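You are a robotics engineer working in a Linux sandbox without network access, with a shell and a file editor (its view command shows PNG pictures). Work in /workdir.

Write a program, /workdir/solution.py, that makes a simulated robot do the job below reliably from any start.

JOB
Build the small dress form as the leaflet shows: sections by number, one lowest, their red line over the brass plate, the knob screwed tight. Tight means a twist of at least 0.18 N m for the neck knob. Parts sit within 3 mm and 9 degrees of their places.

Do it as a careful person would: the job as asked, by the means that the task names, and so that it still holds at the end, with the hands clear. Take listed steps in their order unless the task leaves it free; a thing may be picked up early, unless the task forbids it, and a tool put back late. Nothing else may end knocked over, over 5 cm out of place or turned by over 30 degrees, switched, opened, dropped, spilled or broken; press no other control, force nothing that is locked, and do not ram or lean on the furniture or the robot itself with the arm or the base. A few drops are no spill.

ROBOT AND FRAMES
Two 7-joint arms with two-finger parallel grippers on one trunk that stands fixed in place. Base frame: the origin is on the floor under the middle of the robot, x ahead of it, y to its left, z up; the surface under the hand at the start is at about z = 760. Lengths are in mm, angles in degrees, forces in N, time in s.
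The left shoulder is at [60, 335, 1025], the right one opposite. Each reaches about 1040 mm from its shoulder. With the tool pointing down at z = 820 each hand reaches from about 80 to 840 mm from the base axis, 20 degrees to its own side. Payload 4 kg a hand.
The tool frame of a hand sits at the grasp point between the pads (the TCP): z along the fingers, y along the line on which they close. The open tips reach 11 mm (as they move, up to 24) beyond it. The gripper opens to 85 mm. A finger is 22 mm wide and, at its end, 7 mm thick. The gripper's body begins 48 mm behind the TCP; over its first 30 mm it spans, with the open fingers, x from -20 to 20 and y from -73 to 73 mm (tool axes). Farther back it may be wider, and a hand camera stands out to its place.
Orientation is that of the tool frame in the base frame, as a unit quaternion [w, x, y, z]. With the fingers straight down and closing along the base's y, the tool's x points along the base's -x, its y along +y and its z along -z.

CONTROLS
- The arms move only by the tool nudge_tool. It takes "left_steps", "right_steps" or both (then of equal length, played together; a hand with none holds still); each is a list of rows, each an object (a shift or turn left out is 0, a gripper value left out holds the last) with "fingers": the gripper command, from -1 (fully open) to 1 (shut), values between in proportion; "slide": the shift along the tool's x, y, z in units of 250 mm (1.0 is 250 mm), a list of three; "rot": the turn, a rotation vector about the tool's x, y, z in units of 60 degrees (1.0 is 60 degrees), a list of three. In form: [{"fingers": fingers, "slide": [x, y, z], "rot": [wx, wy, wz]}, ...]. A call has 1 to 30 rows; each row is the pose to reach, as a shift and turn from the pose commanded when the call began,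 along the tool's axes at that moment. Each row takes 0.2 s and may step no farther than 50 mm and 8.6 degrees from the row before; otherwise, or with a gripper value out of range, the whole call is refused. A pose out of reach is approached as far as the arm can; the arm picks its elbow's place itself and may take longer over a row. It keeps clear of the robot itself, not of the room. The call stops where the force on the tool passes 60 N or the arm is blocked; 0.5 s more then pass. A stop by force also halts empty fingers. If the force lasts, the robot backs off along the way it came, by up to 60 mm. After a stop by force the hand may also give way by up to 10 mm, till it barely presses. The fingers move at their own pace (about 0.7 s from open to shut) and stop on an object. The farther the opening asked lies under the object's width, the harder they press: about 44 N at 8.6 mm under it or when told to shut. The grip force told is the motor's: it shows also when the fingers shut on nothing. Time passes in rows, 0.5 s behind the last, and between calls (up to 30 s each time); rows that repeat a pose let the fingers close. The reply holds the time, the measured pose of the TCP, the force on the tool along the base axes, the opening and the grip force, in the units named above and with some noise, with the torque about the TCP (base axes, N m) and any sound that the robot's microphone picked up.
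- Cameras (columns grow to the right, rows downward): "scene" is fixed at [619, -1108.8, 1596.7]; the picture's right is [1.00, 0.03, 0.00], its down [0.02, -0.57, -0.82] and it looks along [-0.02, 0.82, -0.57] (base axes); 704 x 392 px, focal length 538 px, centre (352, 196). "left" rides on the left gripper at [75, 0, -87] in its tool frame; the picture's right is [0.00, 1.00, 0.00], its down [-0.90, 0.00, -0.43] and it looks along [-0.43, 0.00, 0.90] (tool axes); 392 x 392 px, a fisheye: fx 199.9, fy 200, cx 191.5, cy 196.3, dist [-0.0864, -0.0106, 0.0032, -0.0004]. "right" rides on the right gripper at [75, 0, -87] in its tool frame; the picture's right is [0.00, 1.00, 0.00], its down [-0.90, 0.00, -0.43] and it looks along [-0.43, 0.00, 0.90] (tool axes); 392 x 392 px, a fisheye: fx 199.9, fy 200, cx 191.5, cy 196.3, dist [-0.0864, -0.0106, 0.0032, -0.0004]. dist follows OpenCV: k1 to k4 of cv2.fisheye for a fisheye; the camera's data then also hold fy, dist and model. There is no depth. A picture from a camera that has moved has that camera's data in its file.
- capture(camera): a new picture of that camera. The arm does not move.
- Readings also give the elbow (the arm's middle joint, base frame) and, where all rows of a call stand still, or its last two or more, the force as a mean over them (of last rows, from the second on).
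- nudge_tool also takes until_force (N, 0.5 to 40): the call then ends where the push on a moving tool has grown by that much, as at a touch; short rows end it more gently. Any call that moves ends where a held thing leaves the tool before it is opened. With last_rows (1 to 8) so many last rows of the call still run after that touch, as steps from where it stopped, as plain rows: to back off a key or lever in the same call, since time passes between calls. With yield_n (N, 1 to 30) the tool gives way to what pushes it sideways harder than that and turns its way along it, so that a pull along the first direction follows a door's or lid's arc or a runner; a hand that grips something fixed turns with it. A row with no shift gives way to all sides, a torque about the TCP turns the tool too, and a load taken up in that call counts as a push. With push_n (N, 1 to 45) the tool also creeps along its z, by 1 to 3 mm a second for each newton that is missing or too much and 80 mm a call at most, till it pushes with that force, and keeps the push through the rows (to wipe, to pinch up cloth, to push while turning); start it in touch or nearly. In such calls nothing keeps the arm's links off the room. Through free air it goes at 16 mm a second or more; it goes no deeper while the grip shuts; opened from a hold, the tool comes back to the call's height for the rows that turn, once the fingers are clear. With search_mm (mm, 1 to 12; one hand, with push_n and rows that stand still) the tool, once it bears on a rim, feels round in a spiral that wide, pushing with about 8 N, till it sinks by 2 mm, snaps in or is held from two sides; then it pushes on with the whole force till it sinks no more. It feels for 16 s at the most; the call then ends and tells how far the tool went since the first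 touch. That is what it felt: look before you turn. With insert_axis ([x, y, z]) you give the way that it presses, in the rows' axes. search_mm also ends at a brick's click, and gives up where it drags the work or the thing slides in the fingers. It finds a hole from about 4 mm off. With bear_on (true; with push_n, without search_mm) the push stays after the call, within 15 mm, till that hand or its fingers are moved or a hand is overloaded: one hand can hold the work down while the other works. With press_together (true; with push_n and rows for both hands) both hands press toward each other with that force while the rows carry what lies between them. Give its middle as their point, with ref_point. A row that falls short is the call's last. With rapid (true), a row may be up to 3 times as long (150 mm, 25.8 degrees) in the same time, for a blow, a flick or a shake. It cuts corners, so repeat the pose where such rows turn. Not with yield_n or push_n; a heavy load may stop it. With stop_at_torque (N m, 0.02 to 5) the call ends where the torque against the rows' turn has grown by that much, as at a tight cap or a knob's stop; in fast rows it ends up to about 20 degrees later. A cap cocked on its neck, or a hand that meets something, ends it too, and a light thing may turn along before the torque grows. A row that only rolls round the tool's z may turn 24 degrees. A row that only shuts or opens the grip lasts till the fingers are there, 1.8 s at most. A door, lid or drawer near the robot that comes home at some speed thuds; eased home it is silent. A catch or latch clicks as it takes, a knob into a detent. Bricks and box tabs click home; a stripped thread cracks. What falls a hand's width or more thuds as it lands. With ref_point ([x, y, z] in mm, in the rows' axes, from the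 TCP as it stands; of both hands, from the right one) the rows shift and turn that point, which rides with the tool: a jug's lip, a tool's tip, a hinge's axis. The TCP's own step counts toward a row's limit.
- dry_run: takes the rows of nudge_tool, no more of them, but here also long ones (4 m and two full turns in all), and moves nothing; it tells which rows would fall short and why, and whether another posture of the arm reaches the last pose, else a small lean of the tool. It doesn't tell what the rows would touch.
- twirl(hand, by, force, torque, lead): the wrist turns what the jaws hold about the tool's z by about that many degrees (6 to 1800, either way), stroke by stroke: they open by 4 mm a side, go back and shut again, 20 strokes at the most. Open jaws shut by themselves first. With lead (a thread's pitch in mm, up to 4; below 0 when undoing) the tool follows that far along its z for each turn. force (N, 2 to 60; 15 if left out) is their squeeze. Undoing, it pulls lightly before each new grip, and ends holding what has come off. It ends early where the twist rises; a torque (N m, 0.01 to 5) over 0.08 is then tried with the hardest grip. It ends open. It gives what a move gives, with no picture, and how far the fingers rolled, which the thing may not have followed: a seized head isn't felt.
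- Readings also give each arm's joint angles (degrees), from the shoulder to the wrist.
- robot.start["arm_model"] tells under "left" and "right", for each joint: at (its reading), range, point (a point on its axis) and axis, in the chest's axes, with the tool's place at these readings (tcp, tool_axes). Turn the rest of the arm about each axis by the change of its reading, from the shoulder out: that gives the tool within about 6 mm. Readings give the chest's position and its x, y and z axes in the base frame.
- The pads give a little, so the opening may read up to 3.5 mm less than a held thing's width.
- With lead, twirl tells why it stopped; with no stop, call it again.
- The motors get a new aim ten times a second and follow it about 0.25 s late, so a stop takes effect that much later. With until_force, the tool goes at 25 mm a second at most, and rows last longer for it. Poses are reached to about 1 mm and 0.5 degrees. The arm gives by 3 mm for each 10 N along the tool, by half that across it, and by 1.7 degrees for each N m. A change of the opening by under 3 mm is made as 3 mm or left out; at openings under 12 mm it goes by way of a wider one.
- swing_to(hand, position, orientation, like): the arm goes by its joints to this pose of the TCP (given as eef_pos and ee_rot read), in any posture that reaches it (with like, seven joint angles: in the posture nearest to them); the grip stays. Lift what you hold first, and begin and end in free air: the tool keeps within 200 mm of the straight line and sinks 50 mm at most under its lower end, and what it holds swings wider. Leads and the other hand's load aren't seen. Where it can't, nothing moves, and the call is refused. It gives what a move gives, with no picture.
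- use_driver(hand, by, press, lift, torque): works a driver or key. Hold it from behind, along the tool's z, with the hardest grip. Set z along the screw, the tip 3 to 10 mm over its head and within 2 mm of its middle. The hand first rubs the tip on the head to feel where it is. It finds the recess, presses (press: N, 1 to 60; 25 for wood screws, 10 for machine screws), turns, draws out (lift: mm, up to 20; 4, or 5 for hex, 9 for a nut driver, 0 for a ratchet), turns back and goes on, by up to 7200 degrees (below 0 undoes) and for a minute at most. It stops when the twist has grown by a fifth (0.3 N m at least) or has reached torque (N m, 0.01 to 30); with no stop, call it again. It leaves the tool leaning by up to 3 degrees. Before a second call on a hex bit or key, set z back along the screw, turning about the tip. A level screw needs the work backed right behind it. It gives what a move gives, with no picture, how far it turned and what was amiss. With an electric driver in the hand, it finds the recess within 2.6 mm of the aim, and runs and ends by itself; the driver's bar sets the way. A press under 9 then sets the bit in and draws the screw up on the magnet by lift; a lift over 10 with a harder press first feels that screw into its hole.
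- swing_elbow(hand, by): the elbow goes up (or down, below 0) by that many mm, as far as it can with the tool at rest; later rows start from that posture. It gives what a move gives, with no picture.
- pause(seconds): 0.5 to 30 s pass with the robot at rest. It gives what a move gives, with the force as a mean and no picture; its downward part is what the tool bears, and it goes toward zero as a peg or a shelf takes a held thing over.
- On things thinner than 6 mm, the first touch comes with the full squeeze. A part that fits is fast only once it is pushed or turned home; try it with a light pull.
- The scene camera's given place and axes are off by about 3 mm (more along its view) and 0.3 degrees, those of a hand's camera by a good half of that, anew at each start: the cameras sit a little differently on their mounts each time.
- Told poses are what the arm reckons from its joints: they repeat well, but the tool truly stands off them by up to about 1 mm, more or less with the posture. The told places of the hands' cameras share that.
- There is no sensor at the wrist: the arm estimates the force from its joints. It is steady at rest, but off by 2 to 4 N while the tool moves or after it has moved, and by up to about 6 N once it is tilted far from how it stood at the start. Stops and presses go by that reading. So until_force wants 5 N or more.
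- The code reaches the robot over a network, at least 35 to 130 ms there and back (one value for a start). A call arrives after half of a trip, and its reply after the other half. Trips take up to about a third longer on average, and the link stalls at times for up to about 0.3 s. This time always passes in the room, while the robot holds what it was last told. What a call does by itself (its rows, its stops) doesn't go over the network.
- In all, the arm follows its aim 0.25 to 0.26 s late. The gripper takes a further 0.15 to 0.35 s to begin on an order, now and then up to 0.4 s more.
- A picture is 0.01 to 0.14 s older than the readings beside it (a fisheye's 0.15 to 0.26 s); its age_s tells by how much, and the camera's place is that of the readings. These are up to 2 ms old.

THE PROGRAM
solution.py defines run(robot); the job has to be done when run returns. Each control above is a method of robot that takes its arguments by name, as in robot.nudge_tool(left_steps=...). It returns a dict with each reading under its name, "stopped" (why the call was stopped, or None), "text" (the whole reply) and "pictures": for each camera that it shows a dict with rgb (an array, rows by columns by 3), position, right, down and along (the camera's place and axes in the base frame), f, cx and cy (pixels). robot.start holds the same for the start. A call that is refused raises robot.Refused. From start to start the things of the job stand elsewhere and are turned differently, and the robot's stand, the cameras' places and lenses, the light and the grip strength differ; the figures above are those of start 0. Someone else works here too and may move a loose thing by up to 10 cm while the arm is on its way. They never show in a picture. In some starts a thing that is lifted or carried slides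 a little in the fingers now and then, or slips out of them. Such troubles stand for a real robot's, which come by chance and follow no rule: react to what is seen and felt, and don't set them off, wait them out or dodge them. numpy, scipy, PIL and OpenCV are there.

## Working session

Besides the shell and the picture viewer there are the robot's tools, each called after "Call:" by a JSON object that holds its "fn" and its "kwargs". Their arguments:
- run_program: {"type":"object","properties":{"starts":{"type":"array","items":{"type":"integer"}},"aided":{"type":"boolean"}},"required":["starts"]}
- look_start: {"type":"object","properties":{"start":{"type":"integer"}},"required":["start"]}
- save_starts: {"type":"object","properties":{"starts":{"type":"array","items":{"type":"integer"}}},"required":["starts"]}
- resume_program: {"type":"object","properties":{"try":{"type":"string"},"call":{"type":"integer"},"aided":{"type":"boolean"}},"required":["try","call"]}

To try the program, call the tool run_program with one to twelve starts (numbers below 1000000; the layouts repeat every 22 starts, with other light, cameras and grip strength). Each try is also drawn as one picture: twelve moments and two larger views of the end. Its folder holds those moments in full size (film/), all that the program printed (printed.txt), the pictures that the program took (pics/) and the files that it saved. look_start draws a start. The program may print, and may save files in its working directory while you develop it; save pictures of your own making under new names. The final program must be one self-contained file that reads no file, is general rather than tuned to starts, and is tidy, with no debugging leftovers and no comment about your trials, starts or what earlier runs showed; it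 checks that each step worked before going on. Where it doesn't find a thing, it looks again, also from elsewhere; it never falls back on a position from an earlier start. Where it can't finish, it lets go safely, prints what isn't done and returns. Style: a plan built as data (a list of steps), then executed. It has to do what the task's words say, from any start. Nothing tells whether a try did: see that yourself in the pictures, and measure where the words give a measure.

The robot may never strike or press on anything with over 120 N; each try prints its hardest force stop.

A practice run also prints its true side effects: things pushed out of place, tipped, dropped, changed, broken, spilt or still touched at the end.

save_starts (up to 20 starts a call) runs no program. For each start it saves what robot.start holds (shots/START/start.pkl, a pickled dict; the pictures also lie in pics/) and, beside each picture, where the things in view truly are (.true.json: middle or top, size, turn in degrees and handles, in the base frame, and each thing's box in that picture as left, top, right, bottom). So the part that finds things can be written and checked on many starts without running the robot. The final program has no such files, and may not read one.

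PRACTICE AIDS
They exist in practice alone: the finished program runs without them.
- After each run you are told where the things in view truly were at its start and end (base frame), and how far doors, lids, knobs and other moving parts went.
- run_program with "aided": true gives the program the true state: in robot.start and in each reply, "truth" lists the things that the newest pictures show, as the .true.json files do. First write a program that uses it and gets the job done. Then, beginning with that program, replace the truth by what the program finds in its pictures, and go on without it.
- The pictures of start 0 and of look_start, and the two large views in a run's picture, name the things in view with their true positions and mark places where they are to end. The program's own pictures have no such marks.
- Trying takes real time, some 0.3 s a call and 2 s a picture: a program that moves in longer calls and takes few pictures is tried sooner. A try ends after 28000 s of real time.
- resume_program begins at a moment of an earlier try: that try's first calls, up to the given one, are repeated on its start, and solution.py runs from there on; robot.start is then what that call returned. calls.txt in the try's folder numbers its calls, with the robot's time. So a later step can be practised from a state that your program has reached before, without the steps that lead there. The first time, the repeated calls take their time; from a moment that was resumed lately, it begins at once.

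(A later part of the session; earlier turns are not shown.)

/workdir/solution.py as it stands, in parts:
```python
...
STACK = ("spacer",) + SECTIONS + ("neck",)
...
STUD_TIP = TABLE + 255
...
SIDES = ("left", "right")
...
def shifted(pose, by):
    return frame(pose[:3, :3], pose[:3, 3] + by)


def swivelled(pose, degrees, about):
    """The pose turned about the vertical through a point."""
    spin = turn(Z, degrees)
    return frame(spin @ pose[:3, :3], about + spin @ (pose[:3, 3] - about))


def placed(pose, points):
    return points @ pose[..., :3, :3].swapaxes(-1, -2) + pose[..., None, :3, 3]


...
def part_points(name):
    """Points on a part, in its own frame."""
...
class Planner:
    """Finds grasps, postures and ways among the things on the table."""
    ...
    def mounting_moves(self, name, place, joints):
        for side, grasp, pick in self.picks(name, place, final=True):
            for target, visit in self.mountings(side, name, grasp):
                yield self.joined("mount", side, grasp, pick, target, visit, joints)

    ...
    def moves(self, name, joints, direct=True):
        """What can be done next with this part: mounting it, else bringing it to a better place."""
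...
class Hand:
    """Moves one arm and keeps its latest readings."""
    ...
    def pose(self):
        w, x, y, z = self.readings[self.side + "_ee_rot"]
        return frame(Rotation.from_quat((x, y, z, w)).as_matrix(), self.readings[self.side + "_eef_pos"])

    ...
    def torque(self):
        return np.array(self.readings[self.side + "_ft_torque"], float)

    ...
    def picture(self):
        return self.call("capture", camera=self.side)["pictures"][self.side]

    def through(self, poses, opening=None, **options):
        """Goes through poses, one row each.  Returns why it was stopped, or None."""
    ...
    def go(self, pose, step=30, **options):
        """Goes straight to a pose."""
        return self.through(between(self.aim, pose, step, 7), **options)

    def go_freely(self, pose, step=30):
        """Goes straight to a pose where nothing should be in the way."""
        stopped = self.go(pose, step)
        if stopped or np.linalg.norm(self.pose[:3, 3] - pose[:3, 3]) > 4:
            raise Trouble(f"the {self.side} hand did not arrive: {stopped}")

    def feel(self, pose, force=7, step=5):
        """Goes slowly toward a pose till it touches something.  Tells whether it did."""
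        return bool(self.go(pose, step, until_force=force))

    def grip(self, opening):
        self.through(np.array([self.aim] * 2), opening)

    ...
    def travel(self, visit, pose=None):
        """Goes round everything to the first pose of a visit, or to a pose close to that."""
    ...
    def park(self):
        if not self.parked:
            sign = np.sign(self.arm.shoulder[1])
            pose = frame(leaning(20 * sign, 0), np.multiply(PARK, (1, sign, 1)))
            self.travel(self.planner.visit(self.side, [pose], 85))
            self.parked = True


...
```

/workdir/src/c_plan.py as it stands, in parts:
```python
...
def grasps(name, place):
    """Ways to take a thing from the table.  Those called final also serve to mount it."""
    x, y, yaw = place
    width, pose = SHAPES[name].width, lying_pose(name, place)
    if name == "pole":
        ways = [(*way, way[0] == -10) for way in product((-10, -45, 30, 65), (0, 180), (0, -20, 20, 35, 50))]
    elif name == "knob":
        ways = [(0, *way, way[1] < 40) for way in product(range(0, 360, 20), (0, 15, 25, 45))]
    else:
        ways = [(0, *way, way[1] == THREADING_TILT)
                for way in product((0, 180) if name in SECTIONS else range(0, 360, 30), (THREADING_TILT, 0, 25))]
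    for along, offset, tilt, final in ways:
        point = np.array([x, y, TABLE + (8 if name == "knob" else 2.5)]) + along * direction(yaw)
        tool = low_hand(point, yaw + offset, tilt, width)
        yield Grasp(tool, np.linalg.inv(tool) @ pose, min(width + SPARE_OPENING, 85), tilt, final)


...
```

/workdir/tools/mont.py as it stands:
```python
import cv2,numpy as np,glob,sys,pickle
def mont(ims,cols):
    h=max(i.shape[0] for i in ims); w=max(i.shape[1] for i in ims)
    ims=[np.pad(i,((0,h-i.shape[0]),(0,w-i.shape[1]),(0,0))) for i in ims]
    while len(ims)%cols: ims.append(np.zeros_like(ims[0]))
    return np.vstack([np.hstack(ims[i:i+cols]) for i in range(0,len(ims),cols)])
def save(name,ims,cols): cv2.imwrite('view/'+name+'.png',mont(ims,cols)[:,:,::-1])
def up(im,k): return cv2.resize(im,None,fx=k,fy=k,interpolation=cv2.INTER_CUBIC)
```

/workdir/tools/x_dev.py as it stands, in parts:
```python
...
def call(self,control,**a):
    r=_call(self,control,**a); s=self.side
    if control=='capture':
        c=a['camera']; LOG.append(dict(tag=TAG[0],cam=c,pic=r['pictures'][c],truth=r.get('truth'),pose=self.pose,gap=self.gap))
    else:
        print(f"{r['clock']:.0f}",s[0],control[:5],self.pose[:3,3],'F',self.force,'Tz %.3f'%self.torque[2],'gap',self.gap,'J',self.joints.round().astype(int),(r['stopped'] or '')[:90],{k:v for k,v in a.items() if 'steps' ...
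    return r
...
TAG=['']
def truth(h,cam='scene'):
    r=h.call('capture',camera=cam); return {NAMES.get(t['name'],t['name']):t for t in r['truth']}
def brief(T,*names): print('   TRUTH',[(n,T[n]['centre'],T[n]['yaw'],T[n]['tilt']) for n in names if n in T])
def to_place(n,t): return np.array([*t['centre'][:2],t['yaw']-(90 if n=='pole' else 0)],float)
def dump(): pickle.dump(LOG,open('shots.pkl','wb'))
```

View /workdir/view/a.png

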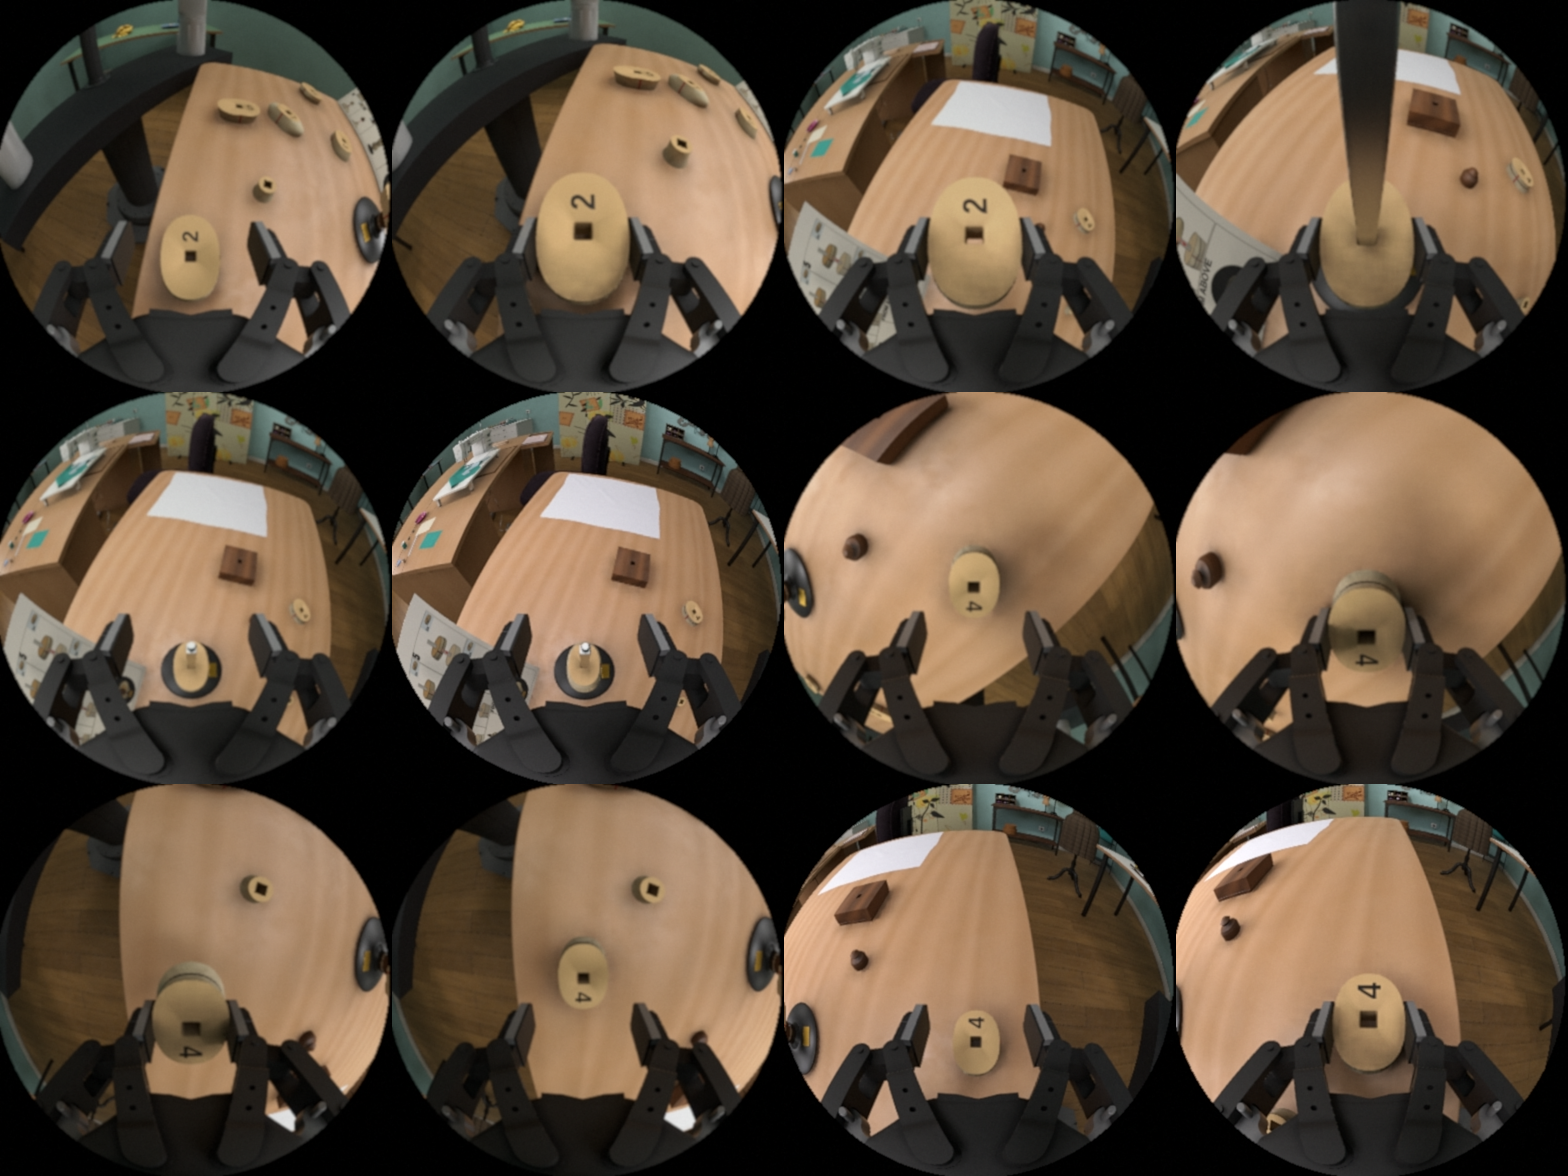

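```bash
cd /workdir; tail -n 12 runs/015_start12/calls.txt; cat > tools/x3.py <<'EOF'
def run(robot):
    try: run1(robot)
    finally: dump()
def run1(robot):
    st=pickle.load(open('/workdir/shots/12/start.pkl','rb'))
    P=Planner(st); R=dict(robot.start); H={s:Hand(robot,s,P,R) for s in SIDES}; H['right'].parked=True
    for n in ('pole','spacer','hem','hip','belly'): P.built.append(n)
    P.places['leaflet']=np.array([773,260,-63.]); P.places['foot']=np.array([709,-31,-48.]); P.places['block']=np.array([790,-303,-63.])
    for n,p in dict(waist=(475,-205,-60),rib=(386,13,34),bust=(490,273,-53),shoulder=(462,68,-30),neck=(485,-105,17),knob=(674,-212,-29)).items(): P.places[n]=np.array(p,float)
    P.known_table=[p[:2] for p in P.places.values()]+[(337,110)]
    def ready(side):
        for s in SIDES:
            if s!=side: H[s].park()
        return H[side]
    for name in STACK[4:]+('knob',):
        while True:
            m=min(P.moves(name,{s:H[s].joints for s in SIDES}),key=lambda m:m.cost+5*H[m.side].parked)
            print('====',name,m.kind,m.side,m.grasp.tilt)
            h=ready(m.side); h.travel(m.pick); h.grip(m.grasp.opening); TAG[0]='hover '+name; h.picture()
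            h.go_freely(shifted(m.grasp.pose,30*Z)); h.feel(m.grasp.pose); h.grip(0)
            try:
                h.go_freely(m.pick.poses[-1],15); del P.places[name]; h.load=placed(m.grasp.held,part_points(name)); TAG[0]='lift '+name; h.picture()
                h.travel(m.place); TAG[0]='carry '+name; h.picture()
            except Trouble as e:
                print('TROUBLE',e); h.load=h.load[:0]; h.grip(80); T=truth(h,m.side); brief(T,name); P.places[name]=to_place(name,T[name]); continue
            tool=m.place.poses[1]
            if m.kind=='stage':
                h.go_freely(shifted(tool,12*Z)); h.feel(shifted(tool,-2*Z)); h.grip(m.grasp.opening); h.load=h.load[:0]; h.go_freely(m.place.poses[-1])
                T=truth(h,m.side); brief(T,name); print(m.target[:3,3]); P.places[name]=to_place(name,T[name]); continue
            if name=='knob': print('KNOB',repr(tool),repr(m.grasp.held)); return
            over=shifted(tool,(STUD_TIP+4-m.target[2,3])*Z)
            h.go(over); h.feel(shifted(tool,-3*Z)); print('SEAT left',name,h.pose[2,3]-tool[2,3])
            h.grip(m.grasp.opening); h.load=h.load[:0]; h.go_freely(m.place.poses[-1]); P.built.append(name); TAG[0]='after '+name
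            brief(truth(h,m.side),name,'pole','foot')
            break
EOF
cat src/[a-d]_*.py tools/x_dev.py tools/x3.py > solution.py
```

```text
198 319.4 s capture
199 323.1 s swing_to
200 326.9 s swing_to
201 330.6 s swing_to
202 332.0 s nudge_tool
203 332.0 s capture
204 332.9 s nudge_tool
205 334.7 s nudge_tool
206 336.5 s nudge_tool
207 336.6 s capture
208 338.1 s nudge_tool
209 338.8 s swing_to
```

Call:
{"fn": "resume_program", "kwargs": {"try": "015_start12", "call": 203, "aided": true}}

```text
start 12: the program crashed; ended at 478 s after 101 calls; force stops 0; side effects: none; picture: runs/016_start12/film.png
truly, at the start (base frame, mm): form foot middle [709.0, -31.0, 777.0], turned -48.0 degrees; form pole middle [651.0, -155.0, 770.0], turned 54.0 degrees; hem spacer middle [786.0, -116.0, 770.0], turned -20.0 degrees; hem section middle [337.0, 110.0, 772.0], turned 180.0 degrees; hip section middle [459.0, -224.0, 772.0], turned 126.0 degrees; belly section middle [595.0, 114.0, 771.0], turned -79.0 degrees; waist section middle [586.0, -309.0, 771.0], turned 156.0 degrees; rib section middle [386.0, 13.0, 771.0], turned 34.0 degrees; bust section middle [490.0, 273.0, 773.0], turned -53.0 degrees; shoulder section middle [462.0, 68.0, 773.0], turned -30.0 degrees; form neck middle [485.0, -105.0, 770.0], turned 17.0 degrees; neck knob middle [674.0, -212.0, 775.0], turned -29.0 degrees; leaflet middle [773.0, 260.0, 893.0], turned -63.0 degrees
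truly, at the end (base frame, mm): form foot middle [709.0, -31.0, 777.0], turned -48.0 degrees; form pole middle [709.0, -31.0, 892.0], turned 42.0 degrees; hem section middle [709.0, -31.0, 830.0], turned -48.0 degrees; hip section middle [710.0, -31.0, 854.0], turned -48.0 degrees; belly section middle [709.0, -31.0, 877.0], turned -48.0 degrees; waist section middle [709.0, -32.0, 899.0], turned -48.0 degrees; rib section middle [708.0, -32.0, 920.0], turned -48.0 degrees; bust section middle [707.0, -34.0, 944.0], turned -48.0 degrees; shoulder section middle [709.0, -31.0, 970.0], turned -48.0 degrees; form neck middle [709.0, -31.0, 993.0], turned 42.0 degrees; pole block middle [790.0, -303.0, 777.0], turned -63.0 degrees; leaflet middle [773.0, 260.0, 893.0], turned -63.0 degrees
1043.9] F [ 3.3 -0.8 -1.4] Tz 0.100 gap 27.5 J [ 50  61  16  30  41  90 -90]  {}
457 r nudge [ 703.   -24.2 1008.1] F [ 1.7 -1.2  1.4] Tz 0.160 gap 27.5 J [ 50  62  14  35  43  86 -95]  {'until_force': 7}
SEAT left neck -0.8476564694293529
459 r nudge [ 703.1  -24.1 1006. ] F [ 2.9 -0.9 -1.2] Tz -0.040 gap 47.3 J [ 50  62  14  35  43  86 -95]  {}
460 r nudge [ 702.1  -24.5 1073.8] F [ 1.  -0.9 -3. ] Tz 0.280 gap 47.3 J [ 49  62  14  24  42  94 -86]  {}
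   TRUTH [('neck', [709.0, -31.0, 993.0], 42.0, 0), ('pole', [709.0, -31.0, 892.0], 42.0, 0), ('foot', [709.0, -31.0, 777.0], -48.0, 0)]
==== knob mount right 25
464 r swing [ 755.1 -355.1 1094.1] F [ 2.1 -0.3 -1.2] Tz 0.080 gap 47.3 J [ 13  32   9  68  23  51 -53]  {}
466 r swing [ 669.2 -211.7  863.2] F [ 2.2 -1.1 -0.7] Tz 0.130 gap 47.3 J [ 16  39   0  92  24  28 -44]  {}
467 r nudge [ 669.5 -211.7  863.3] F [ 2.3 -1.  -0.7] Tz 0.130 gap 47.3 J [ 16  39  -1  92  24  28 -44]  {}
468 r nudge [ 668.9 -211.3  824.3] F [ 1.6 -1.1 -0.4] Tz 0.200 gap 47.3 J [ 17  43   2  94  25  22 -46]  {}
470 r nudge [ 669.1 -211.1  793.7] F [ 1.1 -0.9 -0.2] Tz 0.170 gap 47.3 J [ 19  46   4  95  25  18 -48]  {'until_force': 7}
471 r nudge [ 669.2 -211.1  794. ] F [ 1.1 -0.8 -0.1] Tz 0.170 gap 28.1 J [ 19  46   4  95  25  18 -48]  {}
473 r nudge [ 669.2 -211.6  864. ] F [ 1.2 -1.6 -1.6] Tz 0.440 gap 28.1 J [ 16  39   0  92  23  28 -43]  {}
475 r swing [ 764.6 -165.7 1102.3] F [ 2.7 -1.6 -1.6] Tz 0.280 gap 27.5 J [ 15  32  -2  66  12  44 -21]  {}
476 r swing [ 727.8  -69.3 1088.4] F [ 1.7 -0.3 -0.7] Tz 0.390 gap 0.0 J [ 18  37 -11  55  13  59 -11] stopped (right hand): the held thing left the tool; the commanded pose is now the measured {}
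TROUBLE the right arm was stopped: stopped (right hand): the held thing left the tool; the commanded pose is now the measured one
478 r nudge [ 728.7  -71.2 1088.6] F [ 2.  -1.1 -0.7] Tz 0.340 gap 80.4 J [ 18  37 -11  55  13  59 -11]  {}
   TRUTH [('knob', [832.0, 417.0, 775.0], -82.0, 0)]
Traceback (most recent call last):
  File "solution.py", line 713, in run
    try: run1(robot)
         ~~~~^^^^^^^
  File "solution.py", line 728, in run1
    m=min(P.moves(name,{s:H[s].joints for s in SIDES}),key=lambda m:m.cost+5*H[m.side].parked)
ValueError: min() iterable argument is empty
```

```bash
cd /workdir; grep -E "REFUSED|SEAT|TRUTH|====|TROUBLE" runs/016_start12/printed.txt | cut -c1-150; grep -A16 "==== neck" runs/016_start12/printed.txt | cut -c1-110; python3 - <<'EOF'
import sys,pickle; sys.path.insert(0,'tools')
from mont import *
L=pickle.load(open('runs/016_start12/shots.pkl','rb'))
L=[l for l in L if l['cam']!='scene']; print([l['tag'] for l in L])
S=[l for l in L if 'neck' in l['tag'] or 'knob' in l['tag']][:6]
L2=pickle.load(open('runs/015_start12/shots.pkl','rb'))
g=[l for l in L2 if l['tag']=='grip waist']
ims=[up(l['pic']['rgb'][170:310,122:262],3) for l in S]
ims+= [up(g[0]['pic']['rgb'][150:206,5:61],7),up(g[1]['pic']['rgb'][116:172,27:83],7)]
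save('a',ims,4)
EOF
tail -n 14 runs/016_start12/calls.txt
```

```text
==== waist mount left 55
SEAT left waist 2.0918487174545817
   TRUTH [('waist', [709.0, -32.0, 899.0], -48.0, 0), ('pole', [709.0, -31.0, 892.0], 42.0, 0), ('foot', [709.0, -31.0, 777.0], -48.0, 0)]
==== rib mount left 55
REFUSED [ 28.5  44.3 -31.6  91.9 -57.2 -34.4  24.5] [ -3.6  36.8 -39.1  83.3  -5.4  15.6  33.8] [ 702.4  -23.7 1073.3] it found no way there; nothing 
SEAT left rib 76.25070986653554
   TRUTH [('rib', [708.0, -32.0, 921.0], -48.0, 0), ('pole', [709.0, -31.0, 892.0], 42.0, 0), ('foot', [709.0, -31.0, 777.0], -48.0, 0)]
==== bust mount left 55
SEAT left bust 82.95928097343335
   TRUTH [('bust', [707.0, -34.0, 945.0], -48.0, 0), ('pole', [709.0, -31.0, 892.0], 42.0, 0), ('foot', [709.0, -31.0, 777.0], -48.0, 0)]
==== shoulder mount right 55
SEAT left shoulder -0.8328345930966634
   TRUTH [('shoulder', [709.0, -31.0, 971.0], -48.0, 0), ('pole', [709.0, -31.0, 892.0], 42.0, 0), ('foot', [709.0, -31.0, 777.0], -48.0, 0)]
==== neck mount right 55
SEAT left neck -0.8476564694293529
   TRUTH [('neck', [709.0, -31.0, 993.0], 42.0, 0), ('pole', [709.0, -31.0, 892.0], 42.0, 0), ('foot', [709.0, -31.0, 777.0], -48.0, 0)]
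==== knob mount right 25
TROUBLE the right arm was stopped: stopped (right hand): the held thing left the tool; the commanded pose is now the measured one
   TRUTH [('knob', [832.0, 417.0, 775.0], -82.0, 0)]
==== neck mount right 55
441 r swing [ 634.1 -247.2 1106.9] F [ 3.8  0.7 -1. ] Tz -0.240 gap 67.7 J [  44   50   18   59   56   98 -111
443 r swing [482.2 -95.6 854.6] F [ 1.7  0.4 -0.7] Tz 0.100 gap 67.7 J [  62   59   16   75   31   83 -136]  {
444 r nudge [482.4 -95.8 854.7] F [ 2.   0.6 -0.6] Tz 0.100 gap 47.6 J [  62   59   16   75   31   83 -136]  {
445 r nudge [482.3 -96.1 814.5] F [ 2.2 -0.2 -0.2] Tz 0.110 gap 47.6 J [  62   63   16   74   30   80 -139]  {
447 r nudge [482.4 -96.  784.6] F [2.4 0.  0.3] Tz 0.050 gap 47.6 J [  62   66   16   74   30   78 -140]  {'un
448 r nudge [482.5 -96.  784.8] F [2.5 0.  0.3] Tz 0.020 gap 27.5 J [  62   66   16   74   30   78 -140]  {}
450 r nudge [481.8 -95.7 854.8] F [ 1.9 -1.  -1.4] Tz 0.010 gap 27.5 J [  62   59   16   75   30   83 -136]  {
452 r swing [ 627.   -24.6 1104.4] F [ 1.8  0.  -1. ] Tz 0.180 gap 27.5 J [  56   45   15   50   40   86 -106]
454 r swing [ 702.9  -24.  1075. ] F [ 2.8 -0.5 -2. ] Tz 0.050 gap 27.5 J [ 49  62  16  23  41  94 -86]  {}
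455 r nudge [ 702.2  -23.6 1043.9] F [ 3.3 -0.8 -1.4] Tz 0.100 gap 27.5 J [ 50  61  16  30  41  90 -90]  {}
457 r nudge [ 703.   -24.2 1008.1] F [ 1.7 -1.2  1.4] Tz 0.160 gap 27.5 J [ 50  62  14  35  43  86 -95]  {'unt
SEAT left neck -0.8476564694293529
459 r nudge [ 703.1  -24.1 1006. ] F [ 2.9 -0.9 -1.2] Tz -0.040 gap 47.3 J [ 50  62  14  35  43  86 -95]  {}
460 r nudge [ 702.1  -24.5 1073.8] F [ 1.  -0.9 -3. ] Tz 0.280 gap 47.3 J [ 49  62  14  24  42  94 -86]  {}
   TRUTH [('neck', [709.0, -31.0, 993.0], 42.0, 0), ('pole', [709.0, -31.0, 892.0], 42.0, 0), ('foot', [709.0,
==== knob mount right 25
['hover waist', 'lift waist', 'carry waist', 'after waist', 'hover rib', 'lift rib', 'carry rib', 'after rib', 'hover bust', 'lift bust', 'carry bust', 'after bust', 'hover shoulder', 'lift shoulder', 'carry shoulder', 'after shoulder', 'hover neck', 'lift neck', 'carry neck', 'after neck', 'hover knob', 'lift knob', 'lift knob']
290 460.1 s capture
291 464.2 s swing_to
292 466.1 s swing_to
293 467.0 s nudge_tool
294 467.1 s capture
295 468.0 s nudge_tool
296 469.8 s nudge_tool
297 471.1 s nudge_tool
298 472.8 s nudge_tool
299 472.8 s capture
300 474.9 s swing_to
301 476.5 s swing_to
302 478.3 s nudge_tool
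303 478.3 s capture
```

View /workdir/view/a.png

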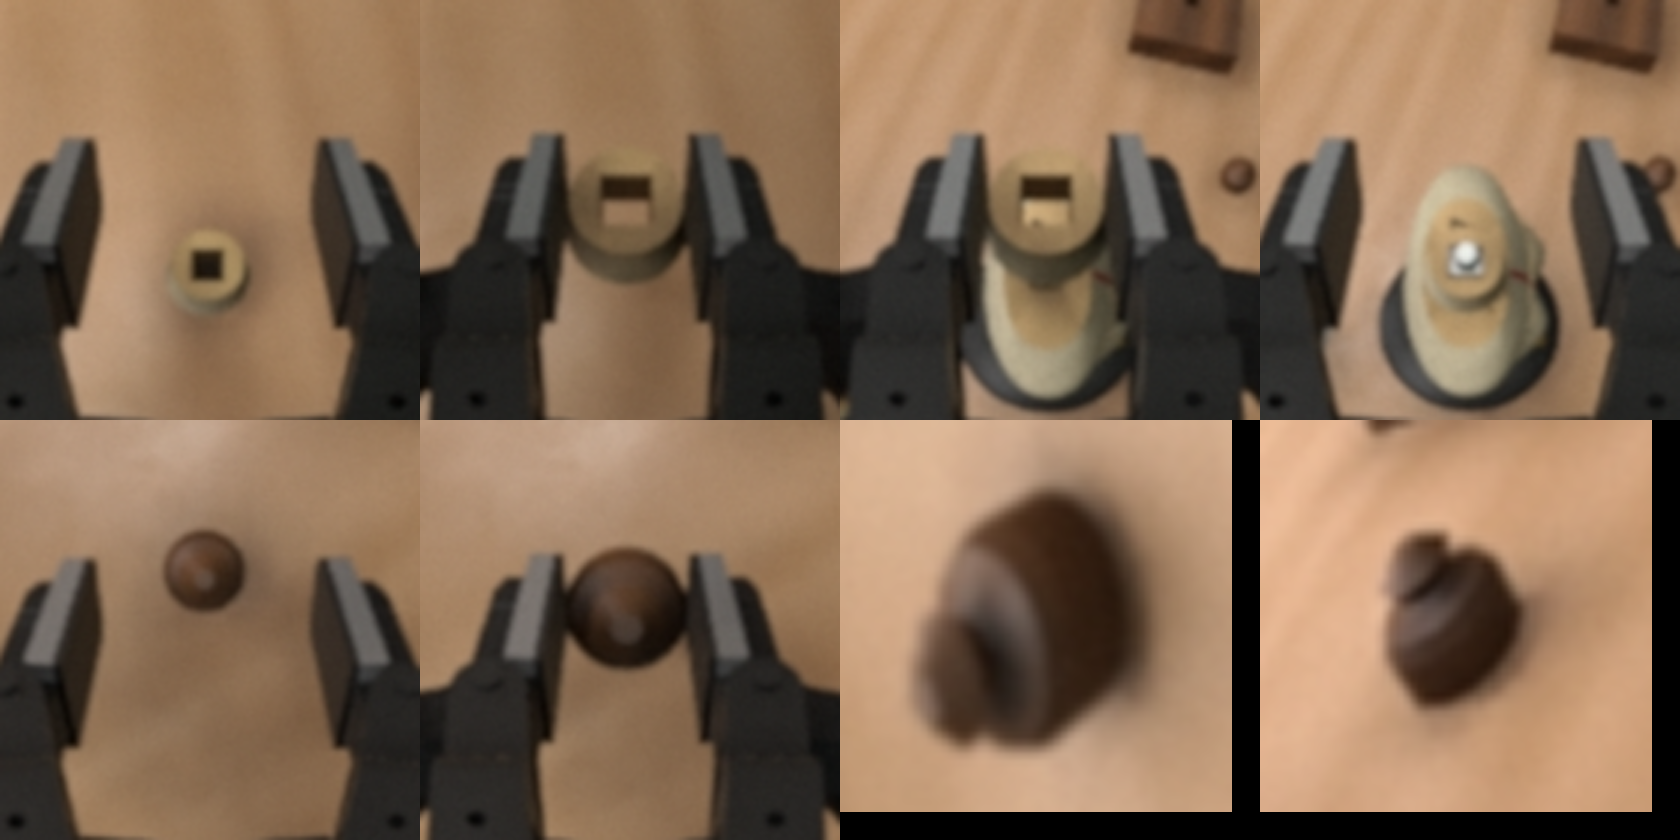

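```bash
cd /workdir; sed -i 's/TABLE + (8 if name == "knob" else 2.5)/TABLE + 2.5/' src/c_plan.py; cat > tools/x4.py <<'EOF'
def run(robot):
    try: run1(robot)
    finally: dump()
def run1(robot):
    st=pickle.load(open('/workdir/shots/12/start.pkl','rb'))
    P=Planner(st); R=dict(robot.start); H={s:Hand(robot,s,P,R) for s in SIDES}; H['left'].parked=True
    P.built+=['pole',*STACK]
    P.places['leaflet']=np.array([773,260,-63.]); P.places['foot']=np.array([709,-31,-48.]); P.places['block']=np.array([790,-303,-63.])
    P.places['knob']=np.array([674,-212,-29.]); name='knob'
    m=min(P.moves(name,{s:H[s].joints for s in SIDES}),key=lambda m:m.cost+5*H[m.side].parked)
    print('====',name,m.kind,m.side,m.grasp.tilt)
    h=H[m.side]; h.travel(m.pick)
    h.go_freely(shifted(m.grasp.pose,30*Z)); h.feel(m.grasp.pose); h.grip(0)
    h.go_freely(m.pick.poses[-1],15); del P.places[name]; h.load=placed(m.grasp.held,part_points(name))
    h.travel(m.place); TAG[0]='carry knob'; brief(truth(h,m.side),name)
    tool=m.place.poses[1]; c=m.target[:3,3]
    h.go(swivelled(shifted(tool,20*Z),50,c)); h.feel(swivelled(shifted(tool,-2*Z),50,c),step=2); print('KNOB above seat',h.pose[2,3]-tool[2,3]); brief(truth(h,m.side),name,'pole')
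    z=h.pose[2,3]-tool[2,3]
    for k in range(14):
        t0=h.torque[2]
        h.through(np.array([swivelled(shifted(tool,(z-0.5*i/15)*Z),50-100*i/15,c) for i in range(1,16)])); t1=h.torque[2]
        h.grip(38); TAG[0]='stroke %d'%k; T=truth(h,m.side); print('STROKE',k,'dT %.2f'%(t1-t0),'rest %.2f'%(t1-h.torque[2]),[(T[n]['centre'],T[n]['yaw'],T[n]['tilt']) for n in('knob','pole','neck','foot') if n in T])
        z=max(T['knob']['centre'][2]-1019,-1)
        h.through(np.array([swivelled(shifted(tool,z*Z),-50+100*i/15,c) for i in range(1,16)])); h.grip(0)
EOF
cat src/[a-d]_*.py tools/x_dev.py tools/x4.py > solution.py
```

```text
(no output)
```

Call:
{"fn": "resume_program", "kwargs": {"try": "016_start12", "call": 294, "aided": true}}

```text
start 12: the program ran to its end; ended at 633 s after 81 calls; force stops 0; side effects: df knob is still touched; picture: runs/017_start12/film.png
truly, at the start (base frame, mm): form foot middle [709.0, -31.0, 777.0], turned -48.0 degrees; form pole middle [651.0, -155.0, 770.0], turned 54.0 degrees; hem spacer middle [786.0, -116.0, 770.0], turned -20.0 degrees; hem section middle [337.0, 110.0, 772.0], turned 180.0 degrees; hip section middle [459.0, -224.0, 772.0], turned 126.0 degrees; belly section middle [595.0, 114.0, 771.0], turned -79.0 degrees; waist section middle [586.0, -309.0, 771.0], turned 156.0 degrees; rib section middle [386.0, 13.0, 771.0], turned 34.0 degrees; bust section middle [490.0, 273.0, 773.0], turned -53.0 degrees; shoulder section middle [462.0, 68.0, 773.0], turned -30.0 degrees; form neck middle [485.0, -105.0, 770.0], turned 17.0 degrees; neck knob middle [674.0, -212.0, 775.0], turned -29.0 degrees; leaflet middle [773.0, 260.0, 893.0], turned -63.0 degrees
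truly, at the end (base frame, mm): form foot middle [709.0, -31.0, 777.0], turned -48.0 degrees; form pole middle [709.0, -31.0, 892.0], turned 37.0 degrees; hem spacer middle [709.0, -31.0, 808.0], turned -53.0 degrees; hem section middle [709.0, -31.0, 830.0], turned -53.0 degrees; hip section middle [709.0, -32.0, 854.0], turned -53.0 degrees; belly section middle [709.0, -31.0, 877.0], turned -53.0 degrees; waist section middle [709.0, -32.0, 899.0], turned -53.0 degrees; rib section middle [708.0, -32.0, 921.0], turned -53.0 degrees; bust section middle [707.0, -33.0, 945.0], turned -53.0 degrees; shoulder section middle [709.0, -32.0, 970.0], turned -53.0 degrees; form neck middle [519.0, -76.0, 770.0], turned 20.0 degrees; neck knob middle [709.0, -31.0, 1021.0], turned 100.0 degrees; leaflet middle [773.0, 260.0, 893.0], turned -63.0 degrees; pole block middle [790.0, -303.0, 777.0], turned -63.0 degrees
[ 707.2  -36.4 1035.8] F [ 1.3 -1.6  0.2] Tz 0.340 gap 28.1 J [  7  52 -31  36   5  79  52]  {}
598 r nudge [ 703.9  -29.2 1035.2] F [ 2.  -2.3 -1. ] Tz 0.170 gap 28.1 J [ 37  50  10  37  14  80 -58]  {}
599 r nudge [ 704.   -29.2 1035.3] F [ 1.9 -2.  -1. ] Tz 0.170 gap 38.1 J [ 37  50  10  37  14  80 -58]  {}
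STROKE 10 dT -0.17 rest 0.00 [([709.0, -31.0, 1022.0], 39.0, 0), ([709.0, -31.0, 892.0], 37.0, 0), ([519.0, -76.0, 770.0], 20.0, 0), ([709.0, -31.0, 777.0], -48.0, 0)]
602 r nudge [ 708.1  -36.1 1034.4] F [ 0.9 -0.5  0.4] Tz 0.240 gap 38.1 J [  7  52 -30  36   4  79  52]  {}
604 r nudge [ 707.2  -36.5 1034.2] F [ 0.9 -0.3  0.6] Tz 0.220 gap 28.1 J [  7  52 -30  36   4  80  52]  {}
607 r nudge [ 704.3  -28.9 1033.8] F [ 2.4 -1.1 -0.8] Tz 0.070 gap 28.1 J [ 37  50   9  38  14  79 -58]  {}
608 r nudge [ 704.3  -29.  1034. ] F [ 2.4 -0.4 -0.8] Tz 0.050 gap 38.1 J [ 37  50   9  38  14  79 -58]  {}
STROKE 11 dT -0.15 rest 0.02 [([709.0, -31.0, 1022.0], -61.0, 0), ([709.0, -31.0, 892.0], 37.0, 0), ([519.0, -76.0, 770.0], 20.0, 0), ([709.0, -31.0, 777.0], -48.0, 0)]
612 r nudge [ 706.9  -35.6 1034.3] F [ 2.6 -1.7  1.1] Tz 0.360 gap 38.1 J [  7  53 -30  36   5  80  51]  {}
614 r nudge [ 707.2  -36.8 1034.1] F [ 2.3 -2.3  0.9] Tz 0.290 gap 28.1 J [  7  52 -30  36   4  80  51]  {}
617 r nudge [ 703.8  -28.9 1033.9] F [ 1.7 -0.7 -0.2] Tz 0.160 gap 28.1 J [ 37  50  10  37  13  80 -58]  {}
618 r nudge [ 703.8  -28.9 1033.9] F [ 1.9 -0.4 -0.2] Tz 0.140 gap 38.1 J [ 37  50  10  37  13  80 -58]  {}
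STROKE 12 dT -0.13 rest 0.02 [([709.0, -31.0, 1022.0], -161.0, 0), ([709.0, -31.0, 892.0], 37.0, 0), ([519.0, -76.0, 770.0], 20.0, 0), ([709.0, -31.0, 777.0], -48.0, 0)]
622 r nudge [ 707.5  -36.2 1034.2] F [ 1.2 -1.4  1.1] Tz 0.250 gap 38.1 J [  7  52 -29  36   4  79  52]  {}
623 r nudge [ 707.6  -36.2 1034.1] F [ 1.5 -1.5  0.6] Tz 0.250 gap 28.1 J [  7  52 -29  36   4  79  52]  {}
627 r nudge [ 704.1  -29.2 1034. ] F [ 1.4 -1.8 -0.5] Tz 0.020 gap 28.1 J [ 37  50   9  38  14  79 -58]  {}
628 r nudge [ 704.2  -29.2 1034.1] F [ 1.3 -1.3 -0.4] Tz 0.020 gap 38.1 J [ 37  50   9  38  14  79 -58]  {}
STROKE 13 dT -0.23 rest 0.00 [([709.0, -31.0, 1021.0], 100.0, 0), ([709.0, -31.0, 892.0], 37.0, 0), ([519.0, -76.0, 770.0], 20.0, 0), ([709.0, -31.0, 777.0], -48.0, 0)]
632 r nudge [ 707.4  -36.8 1033.8] F [ 1.9 -0.8  0.6] Tz 0.010 gap 38.1 J [  7  52 -30  36   4  80  52]  {}
633 r nudge [ 707.3  -36.4 1033.3] F [ 1.7 -1.1  1. ] Tz 0.080 gap 28.1 J [  7  52 -30  36   4  79  52]  {}
```

```bash
cd /workdir; grep -E "REFUSED|KNOB|TRUTH|====|STROKE" runs/017_start12/printed.txt | cut -c1-130; head -n 22 runs/017_start12/printed.txt | cut -c1-120; grep -n "" runs/017_start12/calls.txt | sed -n '275,315p' | tr '\n' ';'
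```

```text
==== knob mount right 25
   TRUTH [('knob', [709.0, -30.0, 1065.0], 5.0, 0)]
KNOB above seat 7.434839969750328
   TRUTH [('knob', [709.0, -31.0, 1026.0], 55.0, 0), ('pole', [709.0, -31.0, 892.0], 42.0, 0)]
STROKE 0 dT 0.04 rest 0.03 [([709.0, -31.0, 1026.0], -44.0, 0), ([709.0, -31.0, 892.0], 38.0, 0), ([519.0, -76.0, 770.0], 20.0, 0)
STROKE 1 dT 0.11 rest 0.00 [([709.0, -31.0, 1026.0], -143.0, 0), ([709.0, -31.0, 892.0], 37.0, 0), ([519.0, -76.0, 770.0], 20.0, 0
STROKE 2 dT -0.01 rest -0.16 [([709.0, -31.0, 1025.0], 117.0, 0), ([709.0, -31.0, 892.0], 37.0, 0), ([519.0, -76.0, 770.0], 20.0, 
STROKE 3 dT 0.17 rest 0.03 [([709.0, -31.0, 1025.0], 17.0, 0), ([709.0, -31.0, 892.0], 38.0, 0), ([519.0, -76.0, 770.0], 20.0, 0),
STROKE 4 dT 0.13 rest 0.28 [([709.0, -31.0, 1024.0], -83.0, 0), ([709.0, -31.0, 892.0], 38.0, 0), ([519.0, -76.0, 770.0], 20.0, 0)
STROKE 5 dT 0.10 rest 0.02 [([709.0, -31.0, 1024.0], 178.0, 0), ([709.0, -31.0, 892.0], 37.0, 0), ([519.0, -76.0, 770.0], 20.0, 0)
STROKE 6 dT -0.03 rest 0.03 [([709.0, -31.0, 1024.0], 78.0, 0), ([709.0, -31.0, 892.0], 37.0, 0), ([519.0, -76.0, 770.0], 20.0, 0)
STROKE 7 dT -0.18 rest 0.00 [([709.0, -31.0, 1023.0], -21.0, 0), ([709.0, -31.0, 892.0], 37.0, 0), ([519.0, -76.0, 770.0], 20.0, 0
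STROKE 8 dT 0.06 rest 0.01 [([709.0, -31.0, 1023.0], -121.0, 0), ([709.0, -31.0, 892.0], 37.0, 0), ([519.0, -76.0, 770.0], 20.0, 0
STROKE 9 dT -0.09 rest 0.00 [([709.0, -31.0, 1023.0], 139.0, 0), ([709.0, -31.0, 892.0], 37.0, 0), ([519.0, -76.0, 770.0], 20.0, 0
STROKE 10 dT -0.17 rest 0.00 [([709.0, -31.0, 1022.0], 39.0, 0), ([709.0, -31.0, 892.0], 37.0, 0), ([519.0, -76.0, 770.0], 20.0, 0
STROKE 11 dT -0.15 rest 0.02 [([709.0, -31.0, 1022.0], -61.0, 0), ([709.0, -31.0, 892.0], 37.0, 0), ([519.0, -76.0, 770.0], 20.0, 
STROKE 12 dT -0.13 rest 0.02 [([709.0, -31.0, 1022.0], -161.0, 0), ([709.0, -31.0, 892.0], 37.0, 0), ([519.0, -76.0, 770.0], 20.0,
STROKE 13 dT -0.23 rest 0.00 [([709.0, -31.0, 1021.0], 100.0, 0), ([709.0, -31.0, 892.0], 37.0, 0), ([519.0, -76.0, 770.0], 20.0, 
==== knob mount right 25
479 r swing [ 668.8 -210.9  858.5] F [ 2.3 -1.2  0.7] Tz 0.220 gap 47.6 J [ 16  39   1  93  23  27 -44]  {}
480 r nudge [ 668.8 -211.1  817.7] F [ 1.6 -0.6 -0.4] Tz 0.240 gap 47.6 J [ 18  43   3  95  24  21 -46]  {}
482 r nudge [ 668.6 -211.   788.5] F [ 1.7 -0.3 -1.2] Tz 0.040 gap 47.6 J [ 20  46   5  95  24  17 -48]  {'until_force':
484 r nudge [ 668.7 -211.   788.6] F [ 1.7 -0.3 -0.8] Tz 0.030 gap 28.1 J [ 20  46   5  96  24  17 -48]  {}
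485 r nudge [ 669.4 -210.4  858.8] F [ 0.3 -1.6 -1.9] Tz 0.310 gap 28.1 J [ 17  39   1  93  22  27 -44]  {}
487 r swing [ 728.5 -240.4 1103.7] F [ 2.8 -1.3 -1. ] Tz 0.310 gap 28.1 J [  7  28  -5  68  10  52 -25]  {}
489 r swing [ 704.5  -32.3 1078.4] F [ 1.7 -2.8 -0.6] Tz 0.320 gap 28.1 J [ 19  40 -14  49  12  67  -6]  {}
   TRUTH [('knob', [709.0, -30.0, 1065.0], 5.0, 0)]
491 r nudge [ 707.8  -36.  1053.3] F [ 0.9 -1.3 -0.2] Tz 0.140 gap 28.1 J [  7  53 -32  31   6  83  51]  {}
494 r nudge [ 708.2  -35.7 1039.9] F [ 1.1 -0.8  1.7] Tz 0.210 gap 28.1 J [  7  53 -32  34   6  81  51] stopped in row 1
KNOB above seat 7.434839969750328
   TRUTH [('knob', [709.0, -31.0, 1026.0], 55.0, 0), ('pole', [709.0, -31.0, 892.0], 42.0, 0)]
497 r nudge [ 703.8  -28.5 1039.5] F [ 1.3 -1.2 -0.6] Tz 0.250 gap 28.1 J [ 36  50   8  36  15  81 -58]  {}
499 r nudge [ 703.7  -28.5 1039.6] F [ 1.2 -0.7 -0.3] Tz 0.220 gap 38.1 J [ 36  50   8  36  15  81 -58]  {}
STROKE 0 dT 0.04 rest 0.03 [([709.0, -31.0, 1026.0], -44.0, 0), ([709.0, -31.0, 892.0], 38.0, 0), ([519.0, -76.0, 770.0]
502 r nudge [ 707.3  -36.1 1039. ] F [ 1.7 -1.3  0.3] Tz 0.200 gap 38.1 J [  7  52 -30  35   5  80  51]  {}
504 r nudge [ 707.1  -36.8 1038.9] F [ 1.5 -1.8  0.6] Tz 0.130 gap 28.1 J [  7  52 -30  35   5  80  51]  {}
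507 r nudge [ 704.   -28.6 1038.6] F [ 1.4 -0.7 -1.1] Tz 0.240 gap 27.5 J [ 37  50  10  36  14  80 -57]  {}
509 r nudge [ 704.   -28.5 1038.6] F [ 1.3 -0.3 -1.1] Tz 0.240 gap 38.1 J [ 37  50  10  36  14  81 -57]  {}
STROKE 1 dT 0.11 rest 0.00 [([709.0, -31.0, 1026.0], -143.0, 0), ([709.0, -31.0, 892.0], 37.0, 0), ([519.0, -76.0, 770.0
512 r nudge [ 707.1  -35.7 1038.6] F [ 1.9 -0.8  1.5] Tz -0.060 gap 38.1 J [  7  53 -31  35   5  80  51]  {}
275:275 452.0 s swing_to;276:276 453.3 s nudge_tool;277:277 453.4 s capture;278:278 454.3 s nudge_tool;279:279 456.1 s nudge_tool;280:280 457.4 s nudge_tool;281:281 458.9 s nudge_tool;282:282 459.0 s capture;283:283 460.4 s swing_to;284:284 463.5 s swing_to;285:285 463.5 s capture;286:286 464.4 s nudge_tool;287:287 466.2 s nudge_tool;288:288 467.7 s nudge_tool;289:289 469.6 s nudge_tool;290:290 469.6 s capture;291:291 474.5 s swing_to;292:292 476.6 s swing_to;293:293 477.5 s nudge_tool;294:294 477.5 s capture;295:295 479.3 s swing_to;296:296 480.2 s nudge_tool;297:297 482.0 s nudge_tool;298:298 483.5 s nudge_tool;299:299 485.1 s nudge_tool;300:300 487.1 s swing_to;301:301 489.0 s swing_to;302:302 489.0 s capture;303:303 491.1 s nudge_tool;304:304 493.8 s nudge_tool;305:305 493.9 s capture;306:306 497.4 s nudge_tool;307:307 498.8 s nudge_tool;308:308 498.8 s capture;309:309 502.3 s nudge_tool;310:310 503.7 s nudge_tool;311:311 507.3 s nudge_tool;312:312 508.7 s nudge_tool;313:313 508.7 s capture;314:314 512.3 s nudge_tool;315:315 513.6 s nudge_tool;
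```

```bash
cd /workdir; python3 - <<'EOF'
s=open('tools/x4.py').read()
a=s.index("    P.built+="); 
s=s[:a]+'''    P.built+=['pole',*STACK[:-1]]
    P.places['leaflet']=np.array([773,260,-63.]); P.places['foot']=np.array([709,-31,-48.]); P.places['block']=np.array([790,-303,-63.])
    P.places['knob']=np.array([674,-212,-29.]); P.places['neck']=np.array([519,-76,20.]); h=H['right']
    for name in('neck','knob'):
      while True:
        m=min(P.mounting_moves(name,P.places[name],{s:H[s].joints for s in SIDES}),key=lambda m:m.cost+500*H[m.side].parked)
        print('====',name,m.kind,m.side,m.grasp.tilt)
        h.travel(m.pick); h.grip(m.grasp.opening)
        h.go_freely(shifted(m.grasp.pose,30*Z)); h.feel(m.grasp.pose); h.grip(0)
        try:
            h.go_freely(m.pick.poses[-1],15); del P.places[name]; h.load=placed(m.grasp.held,part_points(name))
            h.travel(m.place); TAG[0]='carry '+name; brief(truth(h,m.side),name); break
        except Trouble as e:
            print('TROUBLE',e); h.load=h.load[:0]; h.grip(80); T=truth(h); brief(T,name); P.places[name]=to_place(name,T[name]); continue
      tool=m.place.poses[1]; c=m.target[:3,3]
      if name=='neck':
        h.go(shifted(tool,(STUD_TIP+4-m.target[2,3])*Z)); h.feel(shifted(tool,-3*Z)); print('SEAT left',name,h.pose[2,3]-tool[2,3])
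        h.grip(m.grasp.opening); h.load=h.load[:0]; h.go_freely(m.place.poses[-1]); P.built.append(name)
    h.go(swivelled(shifted(tool,20*Z),50,c)); h.feel(swivelled(shifted(tool,-2*Z),50,c),step=2); print('KNOB above seat',h.pose[2,3]-tool[2,3]); brief(truth(h,m.side),name,'pole')
    z=h.pose[2,3]-tool[2,3]
    def M(): return h.torque@h.pose[:3,2]
    def show(k):
        T=truth(h,m.side); print('STROKE',k,[(n[:2],T[n]['yaw']) for n in('knob','pole','foot')+STACK if n in T],T['knob']['centre']); return T
    def rows(ps,fs):
        st=np.linalg.inv(h.aim)@np.array(ps); tu=Rotation.from_matrix(st[:,:3,:3]).as_rotvec(degrees=True)
        r=h.call('nudge_tool',right_steps=[{'slide':(s[:3,3]/250).tolist(),'rot':(t/60).tolist(),'fingers':f} for s,t,f in zip(st,tu,fs)]); h.aim=ps[-1]
    def at(a,z): return swivelled(shifted(tool,z*Z),a,c)
    rows([at(50-100*i/12,z) for i in range(1,13)],[1]*12)
    for k in range(1,17):
        z-=.35
        ps=[h.aim]+[at(-50+100*i/12,z) for i in range(1,13)]+[at(50,z)]+[at(50-100*i/12,z) for i in range(1,13)]
        rows(ps,[1-37/42.6]*13+[1]*13); print('   M %.3f'%M())
        if k%4==0: show(k)
    for k in range(17,24):
        z=max(z-.35,0); ps=[h.aim]+[at(-50+100*i/12,z) for i in range(1,13)]
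        rows(ps,[1-37/42.6]*13); m0=M(); h.grip(0); ms=[m0,M()]
        for a in range(30,-51,-20):
            h.go(at(a,z)); ms.append(M())
        print('TORQUES',np.round(np.array(ms)*1000)); T=show(k)
        if abs(T['foot']['yaw']+48)>15: break
    h.grip(45); print('M',M()); h.go(at(0,60)); show(99); TAG[0]='end'
'''
open('tools/x5.py','w').write(s)
EOF
cat src/[a-d]_*.py tools/x_dev.py tools/x5.py > solution.py
```

```text
(no output)
```

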